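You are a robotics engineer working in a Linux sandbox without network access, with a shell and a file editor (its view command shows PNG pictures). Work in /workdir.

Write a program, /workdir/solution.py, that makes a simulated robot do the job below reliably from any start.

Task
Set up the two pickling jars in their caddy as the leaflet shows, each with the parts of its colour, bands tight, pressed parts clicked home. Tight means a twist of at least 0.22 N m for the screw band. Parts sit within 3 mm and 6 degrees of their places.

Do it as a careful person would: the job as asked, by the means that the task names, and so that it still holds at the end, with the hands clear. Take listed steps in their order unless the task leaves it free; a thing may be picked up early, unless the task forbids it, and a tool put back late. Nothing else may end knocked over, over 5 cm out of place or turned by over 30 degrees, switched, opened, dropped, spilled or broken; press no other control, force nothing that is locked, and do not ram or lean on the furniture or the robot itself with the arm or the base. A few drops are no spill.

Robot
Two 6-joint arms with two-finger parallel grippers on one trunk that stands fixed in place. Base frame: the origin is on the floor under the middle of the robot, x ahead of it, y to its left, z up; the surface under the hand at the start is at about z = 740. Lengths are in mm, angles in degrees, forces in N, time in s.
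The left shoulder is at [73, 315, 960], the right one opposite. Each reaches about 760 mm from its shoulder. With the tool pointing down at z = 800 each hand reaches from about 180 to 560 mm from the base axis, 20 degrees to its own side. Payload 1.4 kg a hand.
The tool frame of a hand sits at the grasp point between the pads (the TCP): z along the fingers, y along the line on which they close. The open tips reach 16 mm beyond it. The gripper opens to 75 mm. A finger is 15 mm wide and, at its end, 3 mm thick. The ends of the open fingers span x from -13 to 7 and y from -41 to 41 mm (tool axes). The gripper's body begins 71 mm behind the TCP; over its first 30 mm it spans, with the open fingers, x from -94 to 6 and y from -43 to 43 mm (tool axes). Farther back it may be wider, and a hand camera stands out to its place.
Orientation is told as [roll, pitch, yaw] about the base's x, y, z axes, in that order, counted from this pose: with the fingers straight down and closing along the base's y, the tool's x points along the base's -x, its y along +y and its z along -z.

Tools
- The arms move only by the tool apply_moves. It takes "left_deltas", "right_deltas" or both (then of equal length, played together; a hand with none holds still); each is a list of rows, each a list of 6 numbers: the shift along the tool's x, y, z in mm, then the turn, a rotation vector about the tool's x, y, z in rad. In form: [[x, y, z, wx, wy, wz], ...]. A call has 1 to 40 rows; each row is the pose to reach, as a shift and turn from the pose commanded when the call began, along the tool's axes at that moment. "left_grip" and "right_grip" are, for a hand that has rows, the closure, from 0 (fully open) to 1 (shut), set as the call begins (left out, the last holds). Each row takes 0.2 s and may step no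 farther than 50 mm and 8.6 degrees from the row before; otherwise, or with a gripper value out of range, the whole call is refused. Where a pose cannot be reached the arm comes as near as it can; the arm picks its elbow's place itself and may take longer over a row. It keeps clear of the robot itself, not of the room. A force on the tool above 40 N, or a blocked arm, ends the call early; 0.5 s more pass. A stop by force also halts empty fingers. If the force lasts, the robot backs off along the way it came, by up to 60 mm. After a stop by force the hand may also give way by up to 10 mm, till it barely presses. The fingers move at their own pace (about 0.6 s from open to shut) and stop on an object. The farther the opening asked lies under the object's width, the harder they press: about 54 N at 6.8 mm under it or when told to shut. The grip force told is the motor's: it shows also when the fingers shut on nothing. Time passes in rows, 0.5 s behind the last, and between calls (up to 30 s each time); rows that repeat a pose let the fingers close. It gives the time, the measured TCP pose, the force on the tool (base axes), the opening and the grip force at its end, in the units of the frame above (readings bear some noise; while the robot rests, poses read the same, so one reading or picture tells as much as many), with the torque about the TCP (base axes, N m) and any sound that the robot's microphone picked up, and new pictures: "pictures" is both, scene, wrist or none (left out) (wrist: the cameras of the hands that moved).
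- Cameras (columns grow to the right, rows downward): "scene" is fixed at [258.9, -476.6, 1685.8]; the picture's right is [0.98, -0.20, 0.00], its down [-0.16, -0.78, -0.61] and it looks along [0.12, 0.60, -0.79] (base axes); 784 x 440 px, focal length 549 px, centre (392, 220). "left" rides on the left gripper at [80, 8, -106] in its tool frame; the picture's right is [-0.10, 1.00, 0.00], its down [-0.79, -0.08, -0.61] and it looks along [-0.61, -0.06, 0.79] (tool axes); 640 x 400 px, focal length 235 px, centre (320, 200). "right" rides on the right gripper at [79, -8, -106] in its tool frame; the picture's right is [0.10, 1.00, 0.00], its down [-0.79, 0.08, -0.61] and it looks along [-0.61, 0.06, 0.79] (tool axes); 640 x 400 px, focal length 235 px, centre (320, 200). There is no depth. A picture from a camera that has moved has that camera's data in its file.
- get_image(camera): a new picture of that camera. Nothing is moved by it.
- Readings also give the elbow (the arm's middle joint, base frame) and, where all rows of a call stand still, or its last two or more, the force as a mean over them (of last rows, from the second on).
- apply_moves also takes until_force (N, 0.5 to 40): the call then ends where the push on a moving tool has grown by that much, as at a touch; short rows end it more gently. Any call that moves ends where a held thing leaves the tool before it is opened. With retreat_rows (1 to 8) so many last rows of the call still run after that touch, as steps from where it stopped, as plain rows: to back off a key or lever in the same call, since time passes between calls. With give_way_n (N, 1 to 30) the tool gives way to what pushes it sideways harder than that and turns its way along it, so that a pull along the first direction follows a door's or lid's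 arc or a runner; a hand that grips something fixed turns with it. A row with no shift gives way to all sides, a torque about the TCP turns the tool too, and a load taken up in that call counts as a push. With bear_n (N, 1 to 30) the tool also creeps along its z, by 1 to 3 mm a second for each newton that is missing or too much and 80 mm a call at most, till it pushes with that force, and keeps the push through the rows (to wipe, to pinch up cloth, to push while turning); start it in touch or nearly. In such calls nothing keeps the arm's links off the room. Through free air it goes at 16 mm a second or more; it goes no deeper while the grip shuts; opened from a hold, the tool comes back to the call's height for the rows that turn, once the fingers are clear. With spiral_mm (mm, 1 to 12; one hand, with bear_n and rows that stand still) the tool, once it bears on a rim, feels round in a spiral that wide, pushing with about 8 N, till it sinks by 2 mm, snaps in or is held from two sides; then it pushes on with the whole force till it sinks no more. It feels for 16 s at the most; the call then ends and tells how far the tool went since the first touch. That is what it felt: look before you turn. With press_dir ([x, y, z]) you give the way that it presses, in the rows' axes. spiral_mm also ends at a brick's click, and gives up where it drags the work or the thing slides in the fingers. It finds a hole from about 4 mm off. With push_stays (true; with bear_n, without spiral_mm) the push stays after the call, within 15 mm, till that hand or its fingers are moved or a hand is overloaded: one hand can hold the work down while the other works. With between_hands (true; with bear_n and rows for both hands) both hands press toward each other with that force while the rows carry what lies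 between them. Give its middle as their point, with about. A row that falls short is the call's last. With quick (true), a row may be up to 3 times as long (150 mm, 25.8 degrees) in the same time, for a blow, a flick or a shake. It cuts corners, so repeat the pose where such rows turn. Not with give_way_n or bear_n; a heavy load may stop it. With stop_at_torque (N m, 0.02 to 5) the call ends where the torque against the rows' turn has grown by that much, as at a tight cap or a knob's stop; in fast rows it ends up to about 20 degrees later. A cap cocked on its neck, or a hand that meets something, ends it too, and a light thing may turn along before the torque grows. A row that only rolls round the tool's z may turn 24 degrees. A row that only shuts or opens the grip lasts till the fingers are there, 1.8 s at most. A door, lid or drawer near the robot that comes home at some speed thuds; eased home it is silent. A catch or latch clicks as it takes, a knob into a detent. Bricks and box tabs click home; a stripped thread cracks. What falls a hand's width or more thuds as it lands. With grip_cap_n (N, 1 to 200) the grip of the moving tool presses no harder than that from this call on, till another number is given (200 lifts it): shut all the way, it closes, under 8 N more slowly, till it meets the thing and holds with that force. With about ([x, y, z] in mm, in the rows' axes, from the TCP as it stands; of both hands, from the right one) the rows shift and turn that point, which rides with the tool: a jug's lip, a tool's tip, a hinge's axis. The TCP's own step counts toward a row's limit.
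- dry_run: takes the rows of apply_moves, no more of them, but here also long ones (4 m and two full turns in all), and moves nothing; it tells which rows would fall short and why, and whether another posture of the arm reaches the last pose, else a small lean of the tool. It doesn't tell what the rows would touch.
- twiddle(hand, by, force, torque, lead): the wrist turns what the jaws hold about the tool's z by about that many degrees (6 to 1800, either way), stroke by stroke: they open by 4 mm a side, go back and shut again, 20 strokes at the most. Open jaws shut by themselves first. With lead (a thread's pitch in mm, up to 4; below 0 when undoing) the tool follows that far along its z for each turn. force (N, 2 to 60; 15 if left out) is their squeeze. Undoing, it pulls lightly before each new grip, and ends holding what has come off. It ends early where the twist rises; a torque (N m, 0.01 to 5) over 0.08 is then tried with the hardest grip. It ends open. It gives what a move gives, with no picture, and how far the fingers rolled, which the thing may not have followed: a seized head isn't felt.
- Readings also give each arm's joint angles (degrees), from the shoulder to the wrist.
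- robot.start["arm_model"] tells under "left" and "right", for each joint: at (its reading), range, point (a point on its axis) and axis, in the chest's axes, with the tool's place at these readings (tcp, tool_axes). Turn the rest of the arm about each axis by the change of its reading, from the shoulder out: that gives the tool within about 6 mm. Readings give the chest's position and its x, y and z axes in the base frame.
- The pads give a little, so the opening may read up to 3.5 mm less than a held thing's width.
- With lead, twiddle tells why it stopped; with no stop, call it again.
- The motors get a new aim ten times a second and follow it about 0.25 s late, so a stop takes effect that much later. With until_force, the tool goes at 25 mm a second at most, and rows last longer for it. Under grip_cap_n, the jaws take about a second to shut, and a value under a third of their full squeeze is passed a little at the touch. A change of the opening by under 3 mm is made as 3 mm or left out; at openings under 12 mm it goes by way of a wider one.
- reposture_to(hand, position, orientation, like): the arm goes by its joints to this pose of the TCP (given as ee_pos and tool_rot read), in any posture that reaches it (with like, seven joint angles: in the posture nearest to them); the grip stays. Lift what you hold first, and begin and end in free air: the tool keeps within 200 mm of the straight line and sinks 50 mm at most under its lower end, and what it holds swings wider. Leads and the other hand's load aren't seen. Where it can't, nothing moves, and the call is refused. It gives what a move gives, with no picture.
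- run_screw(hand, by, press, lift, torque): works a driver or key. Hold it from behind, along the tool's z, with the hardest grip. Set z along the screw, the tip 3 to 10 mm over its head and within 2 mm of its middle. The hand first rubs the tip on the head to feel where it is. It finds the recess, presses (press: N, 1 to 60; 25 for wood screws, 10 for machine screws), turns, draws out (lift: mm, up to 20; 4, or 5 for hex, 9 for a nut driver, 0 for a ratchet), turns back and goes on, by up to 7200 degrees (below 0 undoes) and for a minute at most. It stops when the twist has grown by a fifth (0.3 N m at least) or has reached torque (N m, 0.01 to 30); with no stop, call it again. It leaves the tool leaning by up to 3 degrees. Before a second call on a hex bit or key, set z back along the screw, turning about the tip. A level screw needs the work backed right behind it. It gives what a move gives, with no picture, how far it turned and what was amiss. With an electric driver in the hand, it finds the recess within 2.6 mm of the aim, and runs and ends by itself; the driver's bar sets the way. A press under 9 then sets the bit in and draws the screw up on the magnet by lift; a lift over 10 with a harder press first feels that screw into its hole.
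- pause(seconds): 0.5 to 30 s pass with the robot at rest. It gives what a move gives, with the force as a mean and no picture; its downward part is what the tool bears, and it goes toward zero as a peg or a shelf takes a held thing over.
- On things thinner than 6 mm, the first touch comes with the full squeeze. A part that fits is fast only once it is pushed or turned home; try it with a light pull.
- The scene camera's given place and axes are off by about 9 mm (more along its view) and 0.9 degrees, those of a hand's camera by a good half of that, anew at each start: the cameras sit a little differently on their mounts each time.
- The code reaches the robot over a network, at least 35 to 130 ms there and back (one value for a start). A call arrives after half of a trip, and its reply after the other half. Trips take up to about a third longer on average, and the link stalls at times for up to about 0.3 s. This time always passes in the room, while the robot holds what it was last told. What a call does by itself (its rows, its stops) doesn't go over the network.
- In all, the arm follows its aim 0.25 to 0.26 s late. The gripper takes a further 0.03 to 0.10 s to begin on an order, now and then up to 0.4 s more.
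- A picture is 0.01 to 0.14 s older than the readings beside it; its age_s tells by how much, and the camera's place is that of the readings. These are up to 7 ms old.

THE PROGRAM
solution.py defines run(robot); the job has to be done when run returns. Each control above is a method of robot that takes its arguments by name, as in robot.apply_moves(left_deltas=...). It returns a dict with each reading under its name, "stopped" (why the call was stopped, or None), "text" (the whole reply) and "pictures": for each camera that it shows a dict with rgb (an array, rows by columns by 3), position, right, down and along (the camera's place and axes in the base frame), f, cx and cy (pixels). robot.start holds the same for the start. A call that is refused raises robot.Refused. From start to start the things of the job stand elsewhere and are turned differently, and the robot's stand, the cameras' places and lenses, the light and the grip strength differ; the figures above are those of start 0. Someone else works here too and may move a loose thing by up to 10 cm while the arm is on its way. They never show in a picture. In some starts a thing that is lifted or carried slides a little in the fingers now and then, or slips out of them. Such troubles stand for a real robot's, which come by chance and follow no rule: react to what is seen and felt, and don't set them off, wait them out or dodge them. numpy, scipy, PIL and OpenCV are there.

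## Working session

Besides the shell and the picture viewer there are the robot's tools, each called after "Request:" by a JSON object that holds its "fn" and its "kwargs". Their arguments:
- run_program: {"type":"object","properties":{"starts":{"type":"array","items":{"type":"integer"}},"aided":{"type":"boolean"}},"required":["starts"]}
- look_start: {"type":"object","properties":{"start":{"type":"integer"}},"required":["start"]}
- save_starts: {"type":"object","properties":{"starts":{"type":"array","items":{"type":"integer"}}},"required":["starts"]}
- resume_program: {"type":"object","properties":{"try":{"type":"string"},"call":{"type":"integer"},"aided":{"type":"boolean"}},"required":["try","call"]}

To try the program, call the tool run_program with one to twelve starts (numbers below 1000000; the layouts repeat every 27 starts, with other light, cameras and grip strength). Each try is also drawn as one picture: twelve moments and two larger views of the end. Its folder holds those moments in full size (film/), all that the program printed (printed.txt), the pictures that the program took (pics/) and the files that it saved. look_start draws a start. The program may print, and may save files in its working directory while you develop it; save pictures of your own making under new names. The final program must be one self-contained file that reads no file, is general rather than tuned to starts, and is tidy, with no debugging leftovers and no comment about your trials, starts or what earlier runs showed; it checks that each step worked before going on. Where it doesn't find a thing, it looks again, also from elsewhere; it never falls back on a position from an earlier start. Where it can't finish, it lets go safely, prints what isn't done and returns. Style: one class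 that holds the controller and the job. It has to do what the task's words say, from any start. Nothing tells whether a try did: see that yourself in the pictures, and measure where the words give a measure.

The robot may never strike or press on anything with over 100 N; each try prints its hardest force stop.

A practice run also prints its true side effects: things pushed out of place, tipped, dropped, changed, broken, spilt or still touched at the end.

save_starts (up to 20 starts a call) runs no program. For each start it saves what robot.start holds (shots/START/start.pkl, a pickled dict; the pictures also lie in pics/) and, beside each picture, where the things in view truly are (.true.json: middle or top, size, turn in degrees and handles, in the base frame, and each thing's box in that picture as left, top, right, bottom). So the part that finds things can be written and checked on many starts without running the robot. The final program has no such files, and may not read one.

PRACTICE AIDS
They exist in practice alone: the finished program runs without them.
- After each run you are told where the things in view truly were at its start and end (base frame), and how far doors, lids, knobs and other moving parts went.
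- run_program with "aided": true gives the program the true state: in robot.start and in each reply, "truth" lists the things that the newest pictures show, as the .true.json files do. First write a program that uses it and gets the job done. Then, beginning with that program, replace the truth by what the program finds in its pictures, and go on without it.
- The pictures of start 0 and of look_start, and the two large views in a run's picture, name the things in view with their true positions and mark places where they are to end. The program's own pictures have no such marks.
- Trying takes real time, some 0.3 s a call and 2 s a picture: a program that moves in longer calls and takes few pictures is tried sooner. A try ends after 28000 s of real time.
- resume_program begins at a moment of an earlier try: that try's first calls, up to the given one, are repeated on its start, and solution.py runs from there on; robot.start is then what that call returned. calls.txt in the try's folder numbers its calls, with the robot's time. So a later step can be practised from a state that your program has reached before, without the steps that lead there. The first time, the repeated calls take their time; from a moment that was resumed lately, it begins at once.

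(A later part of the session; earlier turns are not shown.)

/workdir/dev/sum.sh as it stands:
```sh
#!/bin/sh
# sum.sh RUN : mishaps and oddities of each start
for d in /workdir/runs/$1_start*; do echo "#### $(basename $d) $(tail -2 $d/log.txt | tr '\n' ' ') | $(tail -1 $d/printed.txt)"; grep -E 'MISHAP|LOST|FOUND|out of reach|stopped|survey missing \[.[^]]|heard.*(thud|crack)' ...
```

```bash
cd /workdir; sh dev/sum.sh 031 190 16 | grep -v 'no clear path.*xxx' | sed 's/np.float64//g' | cut -c1-200; grep -E ' drag ' runs/031_*/log.txt | cut -c1-150
```

```text
#### 031_start29 == end at call 899 t 1484.5 real 7253 cpu 122.666432954  | Both jars are set up.
survey missing []
MISHAP [235] o.lid: it doesn't go in ['g', 'insert']
   [325] stopped in row 26 (left hand): the torque grew by the amount asked
   [412] stopped in row 25 (left hand): the torque grew by the amount asked
MISHAP [641] o.airlock: it doesn't go home []
MISHAP [660] o.airlock: it doesn't go home []
MISHAP [675] o.airlock: it isn't seen where it was ['g', 'set_down', 'sight']
MISHAP [724] p.bell: things stand otherwise than planned ['pick']
#### 031_start30 == end at call 1201 t 1855.5 real 7399 cpu 171.99898273  | Both jars are set up.
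survey missing []
MISHAP [130] o.jar: it doesn't go in ['g', 'insert']
MISHAP [183] o.jar: it doesn't go in ['g', 'insert']
   [492] stopped in row 29 (right hand): the torque grew by the amount asked
   [501] stopped in row 3 (right hand): the torque grew by the amount asked
   [605] stopped in row 31 (right hand): the torque grew by the amount asked
MISHAP [735] p.grommet: it doesn't go in ['g', 'insert']
MISHAP [764] p.grommet: it doesn't go home []
   [937] stopped in row 7 (left hand): the held thing left the tool
MISHAP [937] p.airlock: stopped in row 7 (left hand): the held thing left the tool ['g', 'insert', 'travel', 'follow', 'send']
  look 945 FOUND p.airlock [414. 264. 757.]
#### 031_start34 == end at call 845 t 1487.0 real 7143 cpu 141.757042768  | Both jars are set up.
survey missing []
  look 84 LOST o.jar [ 573. -410.  740.]
MISHAP [84] o.jar: it isn't seen where it was ['pick', 'sight']
  look 87 FOUND o.jar [ 475. -440.  740.]
   [322] stopped in row 25 (right hand): the torque grew by the amount asked
   [404] stopped in row 24 (right hand): the torque grew by the amount asked
MISHAP [473] o.grommet: no clear path ['pick', 'travel', 'route']
MISHAP [475] o.grommet: no clear path ['pick', 'travel', 'route']
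MISHAP [477] o.grommet: no clear path ['pick', 'travel', 'route']
   [646] stopped in row 5 (right hand): the held thing left the tool
MISHAP [646] p.bell: stopped in row 5 (right hand): the held thing left the tool ['g', 'insert', 'travel', 'follow', 'send']
  look 653 FOUND p.bell [ 502. -370.  770.]
#### 031_start36 == end at call 669 t 1145.1 real 6722 cpu 108.363652119  | Both jars are set up.
survey missing []
   [304] stopped in row 25 (right hand): the torque grew by the amount asked
   [383] stopped in row 28 (right hand): the torque grew by the amount asked
#### 031_start37 == end at call 773 t 1584.3 real 7439 cpu 471.870748436  | Not done: purple airlock, orange airlock, orange bell, purple bell, purple cap, orange cap, tamper
survey missing ['o.weight']
  look 98 FOUND o.weight [191. 314. 740.]
   [337] stopped in row 24 (left hand): the torque grew by the amount asked
   [424] stopped in row 27 (left hand): the torque grew by the amount asked
MISHAP [570] o.airlock: it isn't seen where it was ['g', 'insert', 'line_up', 'sight']
MISHAP [656] o.airlock: it doesn't go in ['g', 'insert']
MISHAP [675] o.airlock: it isn't seen where it was ['g', 'set_down', 'sight']
MISHAP [676] o.airlock: no clear path ['seek', 'inspect', 'inspect', 'travel', 'park', 'route']
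MISHAP [677] o.airlock: no clear path ['seek', 'inspect', 'inspect', 'travel', 'park', 'route']
MISHAP [678] o.airlock: no clear path ['seek', 'inspect', 'inspect', 'travel', 'park', 'route']
MISHAP [679] o.airlock: no clear path ['seek', 'inspect', 'inspect', 'travel', 'park', 'route']
MISHAP [680] o.airlock: no clear path ['seek', 'inspect', 'inspect', 'travel', 'park', 'route']
MISHAP [681] o.airlock: no clear path ['seek', 'inspect', 'inspect', 'travel', 'park', 'route']
MISHAP [682] o.airlock: no clear path ['seek', 'inspect', 'inspect', 'travel', 'park', 'route']
MISHAP [683] o.airlock: no clear path ['seek', 'inspect', 'inspect', 'travel', 'park', 'route']
MISHAP [684] o.airlock: no clear path ['seek', 'inspect', 'inspect', 'travel', 'park', 'route']
#### 031_start42 == end at call 875 t 1414.7 real 7004 cpu 76.093000254  | Both jars are set up.
survey missing []
   [332] stopped in row 21 (left hand): the torque grew by the amount asked
   [345] stopped in row 3 (left hand): the torque grew by the amount asked
   [358] stopped in row 2 (left hand): the torque grew by the amount asked
  look 372 LOST o.band [ 434. -462.  740.]
MISHAP [372] o.band: it isn't seen where it was ['pick', 'sight']
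  look 378 FOUND o.band [ 361. -456.  740.]
   [440] stopped in row 24 (right hand): the torque grew by the amount asked
#### 031_start52 == end at call 1299 t 2016.5 real 7683 cpu 125.866640958  | Not done: purple bell, purple cap, orange cap, tamper
survey missing []
MISHAP [412] p.band: a pose is out of reach ['g', 'tighten', 'g', 'close_on', 'g', 'settle', 'glide', 'glide']
MISHAP [433] p.band: there is no room to turn it ['g', 'tighten']
MISHAP [464] p.band: there is no room to turn it ['g', 'tighten']
   [478] stopped in row 9 (right hand): the torque grew by the amount asked
   [491] stopped in row 2 (right hand): the torque grew by the amount asked
   [584] stopped in row 2 (right hand): the torque grew by the amount asked
   [674] stopped in row 8 (right hand): the arm was blocked (hand on something outside)
MISHAP [674] o.grommet: stopped in row 8 (right hand): the arm was blocked (hand on something outside) ['g', 'press', 'send']
MISHAP [710] p.airlock: things stand otherwise than planned ['pick']
MISHAP [894] p.bell: things stand otherwise than planned ['pick']
MISHAP [896] p.bell: there is no way to take it there []
MISHAP [991] o.bell: it doesn't go in ['g', 'insert']
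MISHAP [1058] o.bell: it doesn't go in ['g', 'insert']
   [1144] stopped in row 1 (right hand): the held thing left the tool
MISHAP [1144] p.bell: stopped in row 1 (right hand): the held thing left the tool ['pick', 'g', 'close_on', 'g', 'settle', 'glide', 'glide', 'follow', 'send']
#### 031_start53 == end at call 909 t 1508.8 real 7056 cpu 118.432641019  | Both jars are set up.
survey missing []
   [324] stopped in row 30 (right hand): the torque grew by the amount asked
   [337] stopped in row 2 (right hand): the torque grew by the amount asked
   [419] stopped in row 35 (right hand): the torque grew by the amount asked
   [428] stopped in row 3 (right hand): the torque grew by the amount asked
MISHAP [646] p.bell: it isn't seen where it was ['lift', 'sight']
MISHAP [697] p.bell: it doesn't go in ['g', 'insert']
runs/031_start30/log.txt: drag p.cap [736. 188. 747.] left 10.7 [-41.  19.  -0.] z [ 0.7  -0.32 -0.64] x [ 0.41  0.91 -0.  ]
runs/031_start30/log.txt:  drag [28-47]  F [ 1.3 -0.4 -0.7] Mz 0.04 w 29.9
runs/031_start42/log.txt: drag p.band [736. 114. 747.] left 13.2 [-52.  30.  -0.] z [ 0.66 -0.39 -0.64] x [ 0.34  0.92 -0.2 ]
runs/031_start42/log.txt:  drag [28-43]  F [ 0.9 -0.3 -0.7] Mz -0.03 w 30.0
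runs/031_start52/log.txt: drag p.cap [754. 239. 747.] left 17.7 [-42.  15.  -0.] z [ 0.63 -0.53 -0.57] x [ 0.51  0.84 -0.21]
runs/031_start52/log.txt:  drag [28-45]  F [ 2.1  0.  -0.6] Mz 0.01 w 29.9
runs/031_start52/log.txt: drag o.band [ 788. -399.  747.] right 67.6 [-30.  -4.  -0.] z [ 0.76  0.1  -0.64] x [ 0.13 -0.99 -0.  ]
runs/031_start52/log.txt:  drag [45-64]  F [ 1.8 -0.4 -1. ] Mz 0.0 w 29.9
runs/031_start52/log.txt: drag o.band [ 765. -399.  748.] right 12.4 [-60.  -7.  -0.] z [ 0.7   0.09 -0.71] x [-0.06 -0.98 -0.18]
runs/031_start52/log.txt:  drag [64-79]  F [ 1.1 -0.1 -0.9] Mz 0.01 w 29.9
runs/031_start53/log.txt: drag o.lid [ 653. -685.  749.] right 10.8 [-50.  33.  -0.] z [ 0.69 -0.45 -0.57] x [ 0.54  0.84 -0.  ]
runs/031_start53/log.txt:  drag [52-69]  F [ 0.8 -0.4 -0.7] Mz 0.0 w 30.0
```

```bash
cd /workdir; ls; wc -l src/*.py; cat src/a_head.py src/b_shapes.py
```

```text
build.sh
dev
pics
runs
shots
solution.py
src
src_v1
start0
v
   177 src/a_head.py
   161 src/b_shapes.py
   238 src/c_vision.py
    78 src/d_hand.py
   499 src/e_model.py
   213 src/f_move.py
   167 src/g_plan.py
   273 src/h_work.py
   207 src/i_job.py
  2013 total
"""Sets up the two pickling jars in their caddy, step by step as the leaflet shows.

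One Kalman filter holds the pose of every thing together with the errors of both arms and their
cameras; each hand picture updates it by fitting the outlines of the things' shapes to the edges.
Grasps, places to hand things over and paths are searched anew from that model before each move.
The arms are soft, so a push is commanded as the joint offsets that yield the wanted force.
Lengths are in mm, angles in rad unless they are given to np.radians, forces in N.
"""
from contextlib import contextmanager, suppress
from itertools import product
from types import SimpleNamespace

import cv2
import numpy as np
from scipy.spatial.transform import Rotation

cv2.setNumThreads(1)

TABLE = 740.0
TRUNK = np.array([135.0, 420.0, 1000.0])
UP = np.array([0.0, 0.0, 1.0])
DOWN = np.diag([-1.0, 1.0, -1.0])


class Record(SimpleNamespace):
    """Named values; a record equals only itself."""

    __eq__, __ne__, __hash__ = object.__eq__, object.__ne__, object.__hash__


# ---------------------------------------------------------------- poses

def frame(p=(0, 0, 0), R=np.eye(3)):
    p, R = np.asarray(p, float), np.asarray(R, float)
    T = np.zeros(np.broadcast_shapes(p.shape[:-1], R.shape[:-2]) + (4, 4))
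    T[..., :3, :3], T[..., :3, 3], T[..., 3, 3] = R, p, 1
    return T


def spin(axis, angle):
    c, s = np.cos(angle), np.sin(angle)
    i, j = (axis + 1) % 3, (axis + 2) % 3
    R = np.zeros(np.shape(angle) + (3, 3))
    R[..., axis, axis], R[..., i, i], R[..., j, j], R[..., i, j], R[..., j, i] = 1, c, c, -s, s
    return R


def inverse(T):
    R = np.swapaxes(T[..., :3, :3], -1, -2)
    return frame(-(R @ T[..., :3, 3:])[..., 0], R)


def apply(T, points):
    return points @ np.swapaxes(T[..., :3, :3], -1, -2) + T[..., None, :3, 3]


def step_to_pose(step):
    return frame(step[..., :3], Rotation.from_rotvec(step[..., 3:]).as_matrix())


def pose_to_step(T):
    return np.concatenate([T[..., :3, 3], Rotation.from_matrix(T[..., :3, :3]).as_rotvec()], -1)


def adjoint(T):
    R = T[:3, :3]
    return np.block([[R, np.cross(T[:3, 3], R.T).T], [np.zeros((3, 3)), R]])


def heading(v):
    return np.arctan2(v[..., 1], v[..., 0])


def wrapped(angle):
    return (angle + np.pi) % (2 * np.pi) - np.pi


def length(v):
    return np.linalg.norm(v, axis=-1)


def ramp(x, low, high):
    return np.clip((x - low) / (high - low), 0, 1)


def doubt(shift, turn):
    """Covariance of a pose from its spreads in mm and degrees."""
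    return np.diag(np.r_[np.broadcast_to(shift, 3), np.radians(np.broadcast_to(turn, 3))] ** 2)


# ---------------------------------------------------------------- arms

JOINTS = [0, 1, 3, 4, 5, 6]
AXES = [2, 1, 1, 1, 0, 2]
REST = np.radians([0, 0, 90, 90, 90, 0])
STIFFNESS = np.array([80.0, 80.0, 80.0, 10.0, 10.0, 10.0])
FRICTION = np.radians([0.19, 0.6, 0.41, 0.3, 0.36, 0.34])
# Spread of the joints' reading errors: offset, drift, play under load, flex per N m, backlash.
JOINT_DOUBT = np.radians([[1.5, 1.5, 1.5, 4.0, 2.0, 2.0],
                          [0.07, 0.04, 0.05, 0.12, 0.12, 0.1],
                          [0.0, 0.0, 0.0, 0.4, 0.25, 0.0],
                          [0.03, 0.05, 0.15, 0.6, 0.4, 0.0],
                          [0.15, 0.03, 0.03, 0.05, 0.08, 0.1]])


def arm_geometry(model, chest):
    """Joint centres, signs and limits, with the angles counted from the posture REST."""
    points = np.array(model["point"])[JOINTS] + chest
    axes = np.array(model["axis"])[JOINTS]
    tcp = np.array(model["tcp"]) + chest
    back = REST - np.radians(model["at"])[JOINTS]
    for i in range(6):
        R = Rotation.from_rotvec(axes[i] * back[i]).as_matrix()
        points[i + 1:] = (points[i + 1:] - points[i]) @ R.T + points[i]
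        axes[i + 1:] = axes[i + 1:] @ R.T
        tcp = R @ (tcp - points[i]) + points[i]
    points = points.round()
    points[4] = points[5] = points[5, 0], points[5, 1], points[4, 2]
    sign = np.sign(axes[range(6), AXES])
    limits = np.sort(sign[:, None] * (np.radians(model["range"])[JOINTS] - REST[:, None]), axis=1)
    limits[2:4, 0] = np.radians([-71, -165])
    return Record(points=points, tcp=tcp, sign=sign, limits=limits)


def links(geometry, q):
    """Poses of the six joints and of the tool."""
    T, poses = np.eye(4), []
    for i, offset in enumerate(np.diff(geometry.points, axis=0, prepend=0)):
        T = T @ frame(offset, spin(AXES[i], q[..., i]))
        poses.append(T)
    return np.stack(poses + [T @ frame(geometry.tcp - geometry.points[5], DOWN)], axis=-3)


def tool_at(geometry, q):
    return links(geometry, q)[..., 6, :, :]


def joints_for(geometry, T):
    """Inverse kinematics; a pose out of reach yields the arm stretched toward it."""
    R = T[..., :3, :3] @ DOWN
    wrist = T[..., :3, 3] - R @ (geometry.tcp - geometry.points[5]) - geometry.points[0]
    swing = heading(wrist)
    M = spin(2, -swing) @ R
    slope = np.arctan2(M[..., 0, 2], M[..., 2, 2])
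    stub, upper, fore, drop = np.diff(geometry.points[:5], axis=0) @ [1, 0, 1j]
    reach = length(wrist[..., :2]) + 1j * wrist[..., 2] - stub - drop * np.exp(-1j * slope)
    cosine = (abs(reach) ** 2 - abs(upper) ** 2 - abs(fore) ** 2) / (2 * abs(upper * fore))
    elbow = np.maximum(np.arccos(np.clip(cosine, -1, 1)) + np.angle(fore / upper), geometry.limits[2, 0])
    shoulder = np.angle((upper + fore * np.exp(-1j * elbow)) / reach)
    return np.stack([swing, shoulder, elbow, wrapped(slope - shoulder - elbow),
                     -np.arcsin(np.clip(M[..., 1, 2], -1, 1)), np.arctan2(M[..., 1, 0], M[..., 1, 1])], -1)


def joint_axes(poses):
    return np.stack([poses[..., i, :3, axis] for i, axis in enumerate(AXES)], axis=-2)


def torques(poses, point, force):
    """Joint torques (N m) of a force that acts at a point of the last link."""
    lever = (point[..., None, :] - poses[..., :6, :3, 3]) / 1000
    return (np.cross(lever, np.asarray(force)[..., None, :]) * joint_axes(poses)).sum(-1)


def gravity_torques(poses):
    P = poses[..., :3, 3]
    hand = (poses[..., 6, :, :] @ [-44, 0, -100, 1])[..., :3]
    centres = [(P[..., i, :] + P[..., i + 1, :]) / 2 for i in (1, 2, 3)] + [P[..., 5, :], hand]
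    return sum(torques(poses, centre, -9.81 * mass * UP) * (np.arange(6) <= i + 1)
               for i, (centre, mass) in enumerate(zip(centres, (1.4, 1.0, 0.45, 0.4, 0.7))))


def error_terms(geometry, q, load, slack):
    """What each row of JOINT_DOUBT is multiplied by, at a posture and a load on the tool."""
    poses = links(geometry, q)
    torque = gravity_torques(poses) + torques(poses, poses[..., 6, :3, 3], load)
    return np.stack(np.broadcast_arrays(1.0, 1.0, np.tanh(torque / 0.1), torque, slack), axis=-2)


# ---------------------------------------------------------------- shapes

def solid(profile, core=(0, 0), at=(0, 0), hole=False):
    """A rectangle of half sizes core, grown by the radius that the profile gives for each height."""
    r, z = np.array(profile, float).T
    return Record(r=r, z=z, rising=z + 1e-4 * np.arange(len(z)), core=np.array(core, float),
                  at=np.array(at, float), hole=hole)


def ring(s, i, count=24):
    angle = (np.arange(count) + 0.5) * 2 * np.pi / count
    way = np.c_[np.cos(angle), np.sin(angle)]
    return np.c_[s.at + s.core * np.sign(way) + s.r[i] * way, np.full(count, s.z[i])]


def patches(solids):
    """Convex pieces that add to a silhouette, or cut from it, as pairs of corners and value."""
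    return [(np.vstack([ring(s, i), ring(s, min(i + 1, len(s.r) - 1))]), int(not s.hole))
            for s in solids for i in range(max(len(s.r) - 1, 1))]


def finger_patches(opening):
    points = np.vstack([FINGER, [[7, 64, -68], [-90, 38, -62]]]) + [0, opening / 2 - 37.5, 0]
    return [(piece * [1, side, 1], 1) for piece in (points[1:6], points[[0, 1, 5, 6, 7]]) for side in (-1, 1)]


def shape(solids, lines=(), tinted=None, glass=(), clear_above=-1, **rest):
    """Opaque solids, lines drawn on them, the part that shows the thing's colour, and glass round them."""
    hull = glass or [s for s in solids if not s.hole]
    height = max(s.z[-1] for s in hull)
    radius = max(length(s.core) + s.r.max() for s in hull)
    return Record(solids=solids, lines=[np.array(line, float) for line in lines], glass=glass, hull=hull, clear_above=clear_above,
                  tinted=patches(tinted or [s for s in solids if not s.hole]), height=height, radius=radius,
                  middle=UP * height / 2, bound=np.hypot(radius, height / 2), **rest)


def rectangle(centre, u, v):
    return [np.add(centre, np.multiply(u, a) + np.multiply(v, b))
            for a, b in ((-1, -1), (1, -1), (1, 1), (-1, 1), (-1, -1))]


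POCKETS = {"purple": -68.0, "orange": 68.0}
TAG_Y = -43.7
LABEL = np.array([0, -29.1, 49.0])
LEAFLET = np.array([[0, 212, 0], [0, -212, 0], [145, -212, 267], [145, 212, 267]])
FINGER = np.array([[6, 62.6, -52], [6, 45.4, -11.6], [5.6, 40.7, 16.1], [5.6, 38, 16.1],
                   [-7.4, 37.6, 14.6], [-47, 39.5, -31]])

SHAPES = {
    "caddy": shape(
        [solid([(0, 0), (0, 34)], (125, 55)), solid([(10.4, 10), (10.4, 34)], hole=True)]
        + [solid([(2, 10), (2, 32), (4, 34)], (28, 28), (x, 0), hole=True) for x in POCKETS.values()],
        [rectangle((x, TAG_Y, 34), (28.4, 0, 0), (0, 6.9, 0)) for x in POCKETS.values()], turns=2),
    "jar": shape(
        [solid([(5.5, 4), (5.5, 73.3)], (20.7, 20.7))], [rectangle(LABEL, (21, 0, 0), (0, 0, 12))],
        glass=[solid([(8.5, 0), (8.5, 79)], (20.5, 20.5)), solid([(25, 79), (25, 102)])], clear_above=65, turns=4),
    "weight": shape([solid([(18.8, 0), (20, 2), (20, 8.7), (6.8, 8.7), (6.8, 25.6), (4.8, 27.5)])], turns=0),
    "lid": shape([solid([(19.5, 0), (21, 4.8), (25, 4.8), (25, 7.3), (11.9, 7.3), (11.9, 18)]),
                  solid([(7, 0), (7, 16), (8.2, 18)], hole=True)], turns=0),
    "band": shape([solid([(29, 0), (29, 12.7), (28, 15)]),
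                   solid([(25.5, 0), (25.5, 13), (20.3, 13), (20.3, 15)], hole=True)],
                  tinted=[solid([(29, 13), (28, 15)]), solid([(20.3, 14)], hole=True)], turns=0),
    "grommet": shape([solid([(5.4, 0), (7, 2), (7, 8), (11, 8), (11, 17)]),
                      solid([(3.7, 0), (3.7, 16), (4.7, 17)], hole=True)], turns=0),
    "airlock": shape([solid([(2.4, 0), (3.4, 1), (3.4, 13), (7.3, 13), (16.5, 18.3), (16.5, 21.9),
                             (4.1, 21.9), (4.1, 50.3), (2.5, 52)])],
                     glass=[solid([(3.4, 0), (3.4, 18.3)]), solid([(16.5, 18.3), (16.5, 60)])], turns=0),
    "bell": shape([solid([(11, 0), (11, 28.8), (6, 30)]), solid([(9.5, 0), (9.5, 28)], hole=True)], turns=0),
    "cap": shape([solid([(19.5, 0), (19.5, 12.4), (10, 14)]), solid([(17, 0), (17, 11)], hole=True)], turns=0),
    "tamper": shape([solid([(10, 0), (10, 32), (6.9, 46), (6.9, 70), (11, 81), (11, 98), (7, 104)])], turns=0),
    "holder": shape([solid([(24, 0), (24, 11), (19.7, 30)]), solid([(11, 11), (11, 30)], hole=True)], turns=0),
    "block": shape([solid([(0, 0), (0, 21.5)], (24, 24)), solid([(3.9, 5), (3.9, 21.5)], hole=True)], turns=4),
    "fingers": Record(solids=[], glass=[], clear_above=-99, lines=[FINGER, FINGER * [1, -1, 1]], tinted=finger_patches(75),
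                      middle=np.zeros(3), bound=60),
}
HOLDER_FLOOR = 11.0
SHAPES["stand"] = shape(SHAPES["holder"].hull + [solid(np.c_[s.r, s.z + HOLDER_FLOOR]) for s in SHAPES["tamper"].hull],
                        turns=0)


def corners(form):
    return np.vstack([ring(s, i, 8) for s in form.hull for i in range(len(s.r))])


def radial(s, P):
    d = np.abs(P[..., :2] - s.at) - s.core
    x, y = d[..., 0], d[..., 1]
    return np.hypot(np.maximum(x, 0), np.maximum(y, 0)) + np.minimum(np.maximum(x, y), 0)


def inside(solids, P, skin=0.15):
    result, z = np.zeros(P.shape[:-1], bool), P[..., 2]
    for s in solids:
        beyond = radial(s, P) - np.interp(z, s.rising, s.r)
        if s.hole:
            result &= (beyond > skin) | (z < s.z[0] - skin) | (z > s.z[-1] + skin)
        else:
            result |= (beyond < -skin) & (z > s.z[0] + skin) & (z < s.z[-1] - skin)
    return result


def distance(form, P):
    """About how far points in a shape's frame lie from its hull; below zero inside."""
    result = np.inf
    for s in form.hull:
        out = radial(s, P)
        for r, low, high in zip(np.maximum(s.r[:-1], s.r[1:]), s.z[:-1], s.z[1:]):
            if high > low:
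                x, y = out - r, np.maximum(low - P[..., 2], P[..., 2] - high)
                result = np.minimum(result, np.hypot(np.maximum(x, 0), np.maximum(y, 0)) + np.minimum(np.maximum(x, y), 0))
    return result


def outline(solids, lines, eye, spacing):
    """Points and tangents along lines, along the creases of solids and along their limbs as seen from eye."""
    points, tangents = [], []
    segments = [pair for line in lines for pair in zip(line[:-1], line[1:])]
    for s in solids:
        for i, (r, z) in enumerate(zip(s.r, s.z)):
            if s.core.any():
                for k, side in product((0, 1), (-1, 1)):
                    along, across = np.eye(3)[k], np.eye(3)[1 - k]
                    middle = np.r_[s.at, z] + side * (s.core[1 - k] + r) * across
                    segments.append((middle - s.core[k] * along, middle + s.core[k] * along))
            if r > 2:
                points.append(ring(s, i, 4 * int(np.clip(1.6 * r / spacing, 1 if s.core.any() else 3, 18))))
                outward = points[-1][:, :2] - s.at
                tangents.append(np.cross(UP, np.c_[outward - s.core * np.sign(outward), np.zeros(len(outward))]))
            if s.hole or i == 0 or z - s.z[i - 1] < 2.5:
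                continue
            if s.core.any():
                sideways = np.array([-eye[1], eye[0]]) / (length(eye[:2]) + 1e-6)
                ways = [sideways, -sideways] if r else np.array(list(product((-1, 1), (-1, 1))))
            else:
                slope = (r - s.r[i - 1]) / (z - s.z[i - 1])
                cosine = (r + slope * (eye[2] - z)) / (length(eye[:2]) + 1e-6)
                angles = heading(eye) + np.arccos(cosine) * np.array([-1, 1]) if abs(cosine) < 1 else []
                ways = [np.array([np.cos(angle), np.sin(angle)]) for angle in angles]
            segments += [[np.r_[s.core * np.sign(way) + s.r[j] * way, s.z[j]] for j in (i - 1, i)] for way in ways]
    for start, end in segments:
        count = int(np.clip(length(end - start) / spacing, 1, 40))
        points.append(start + (np.arange(count)[:, None] + 0.5) / count * (end - start))
        tangents.append(np.tile(end - start, (count, 1)))
    tangents = np.vstack(tangents)
    return np.vstack(points), tangents / length(tangents)[:, None]


RAY = np.r_[0.6, 1.2, 2:12:1.5, 12:60:3, 60:260:10]


def hidden(form, points, eye):
    """Which points the shape hides from eye, both given in its own frame."""
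    way = (eye - points) / length(eye - points)[:, None]
    nearest = ((form.middle - points) * way).sum(1)
    passing = (length(points + nearest[:, None] * way - form.middle) < form.bound) & (nearest > -form.bound)
    steps = np.maximum(nearest[passing] - form.bound, 0)[:, None] + RAY[RAY < 2 * form.bound]
    result = np.zeros(len(points), bool)
    result[passing] = inside(form.solids, points[passing, None] + steps[..., None] * way[passing, None]).any(1)
    return result
```

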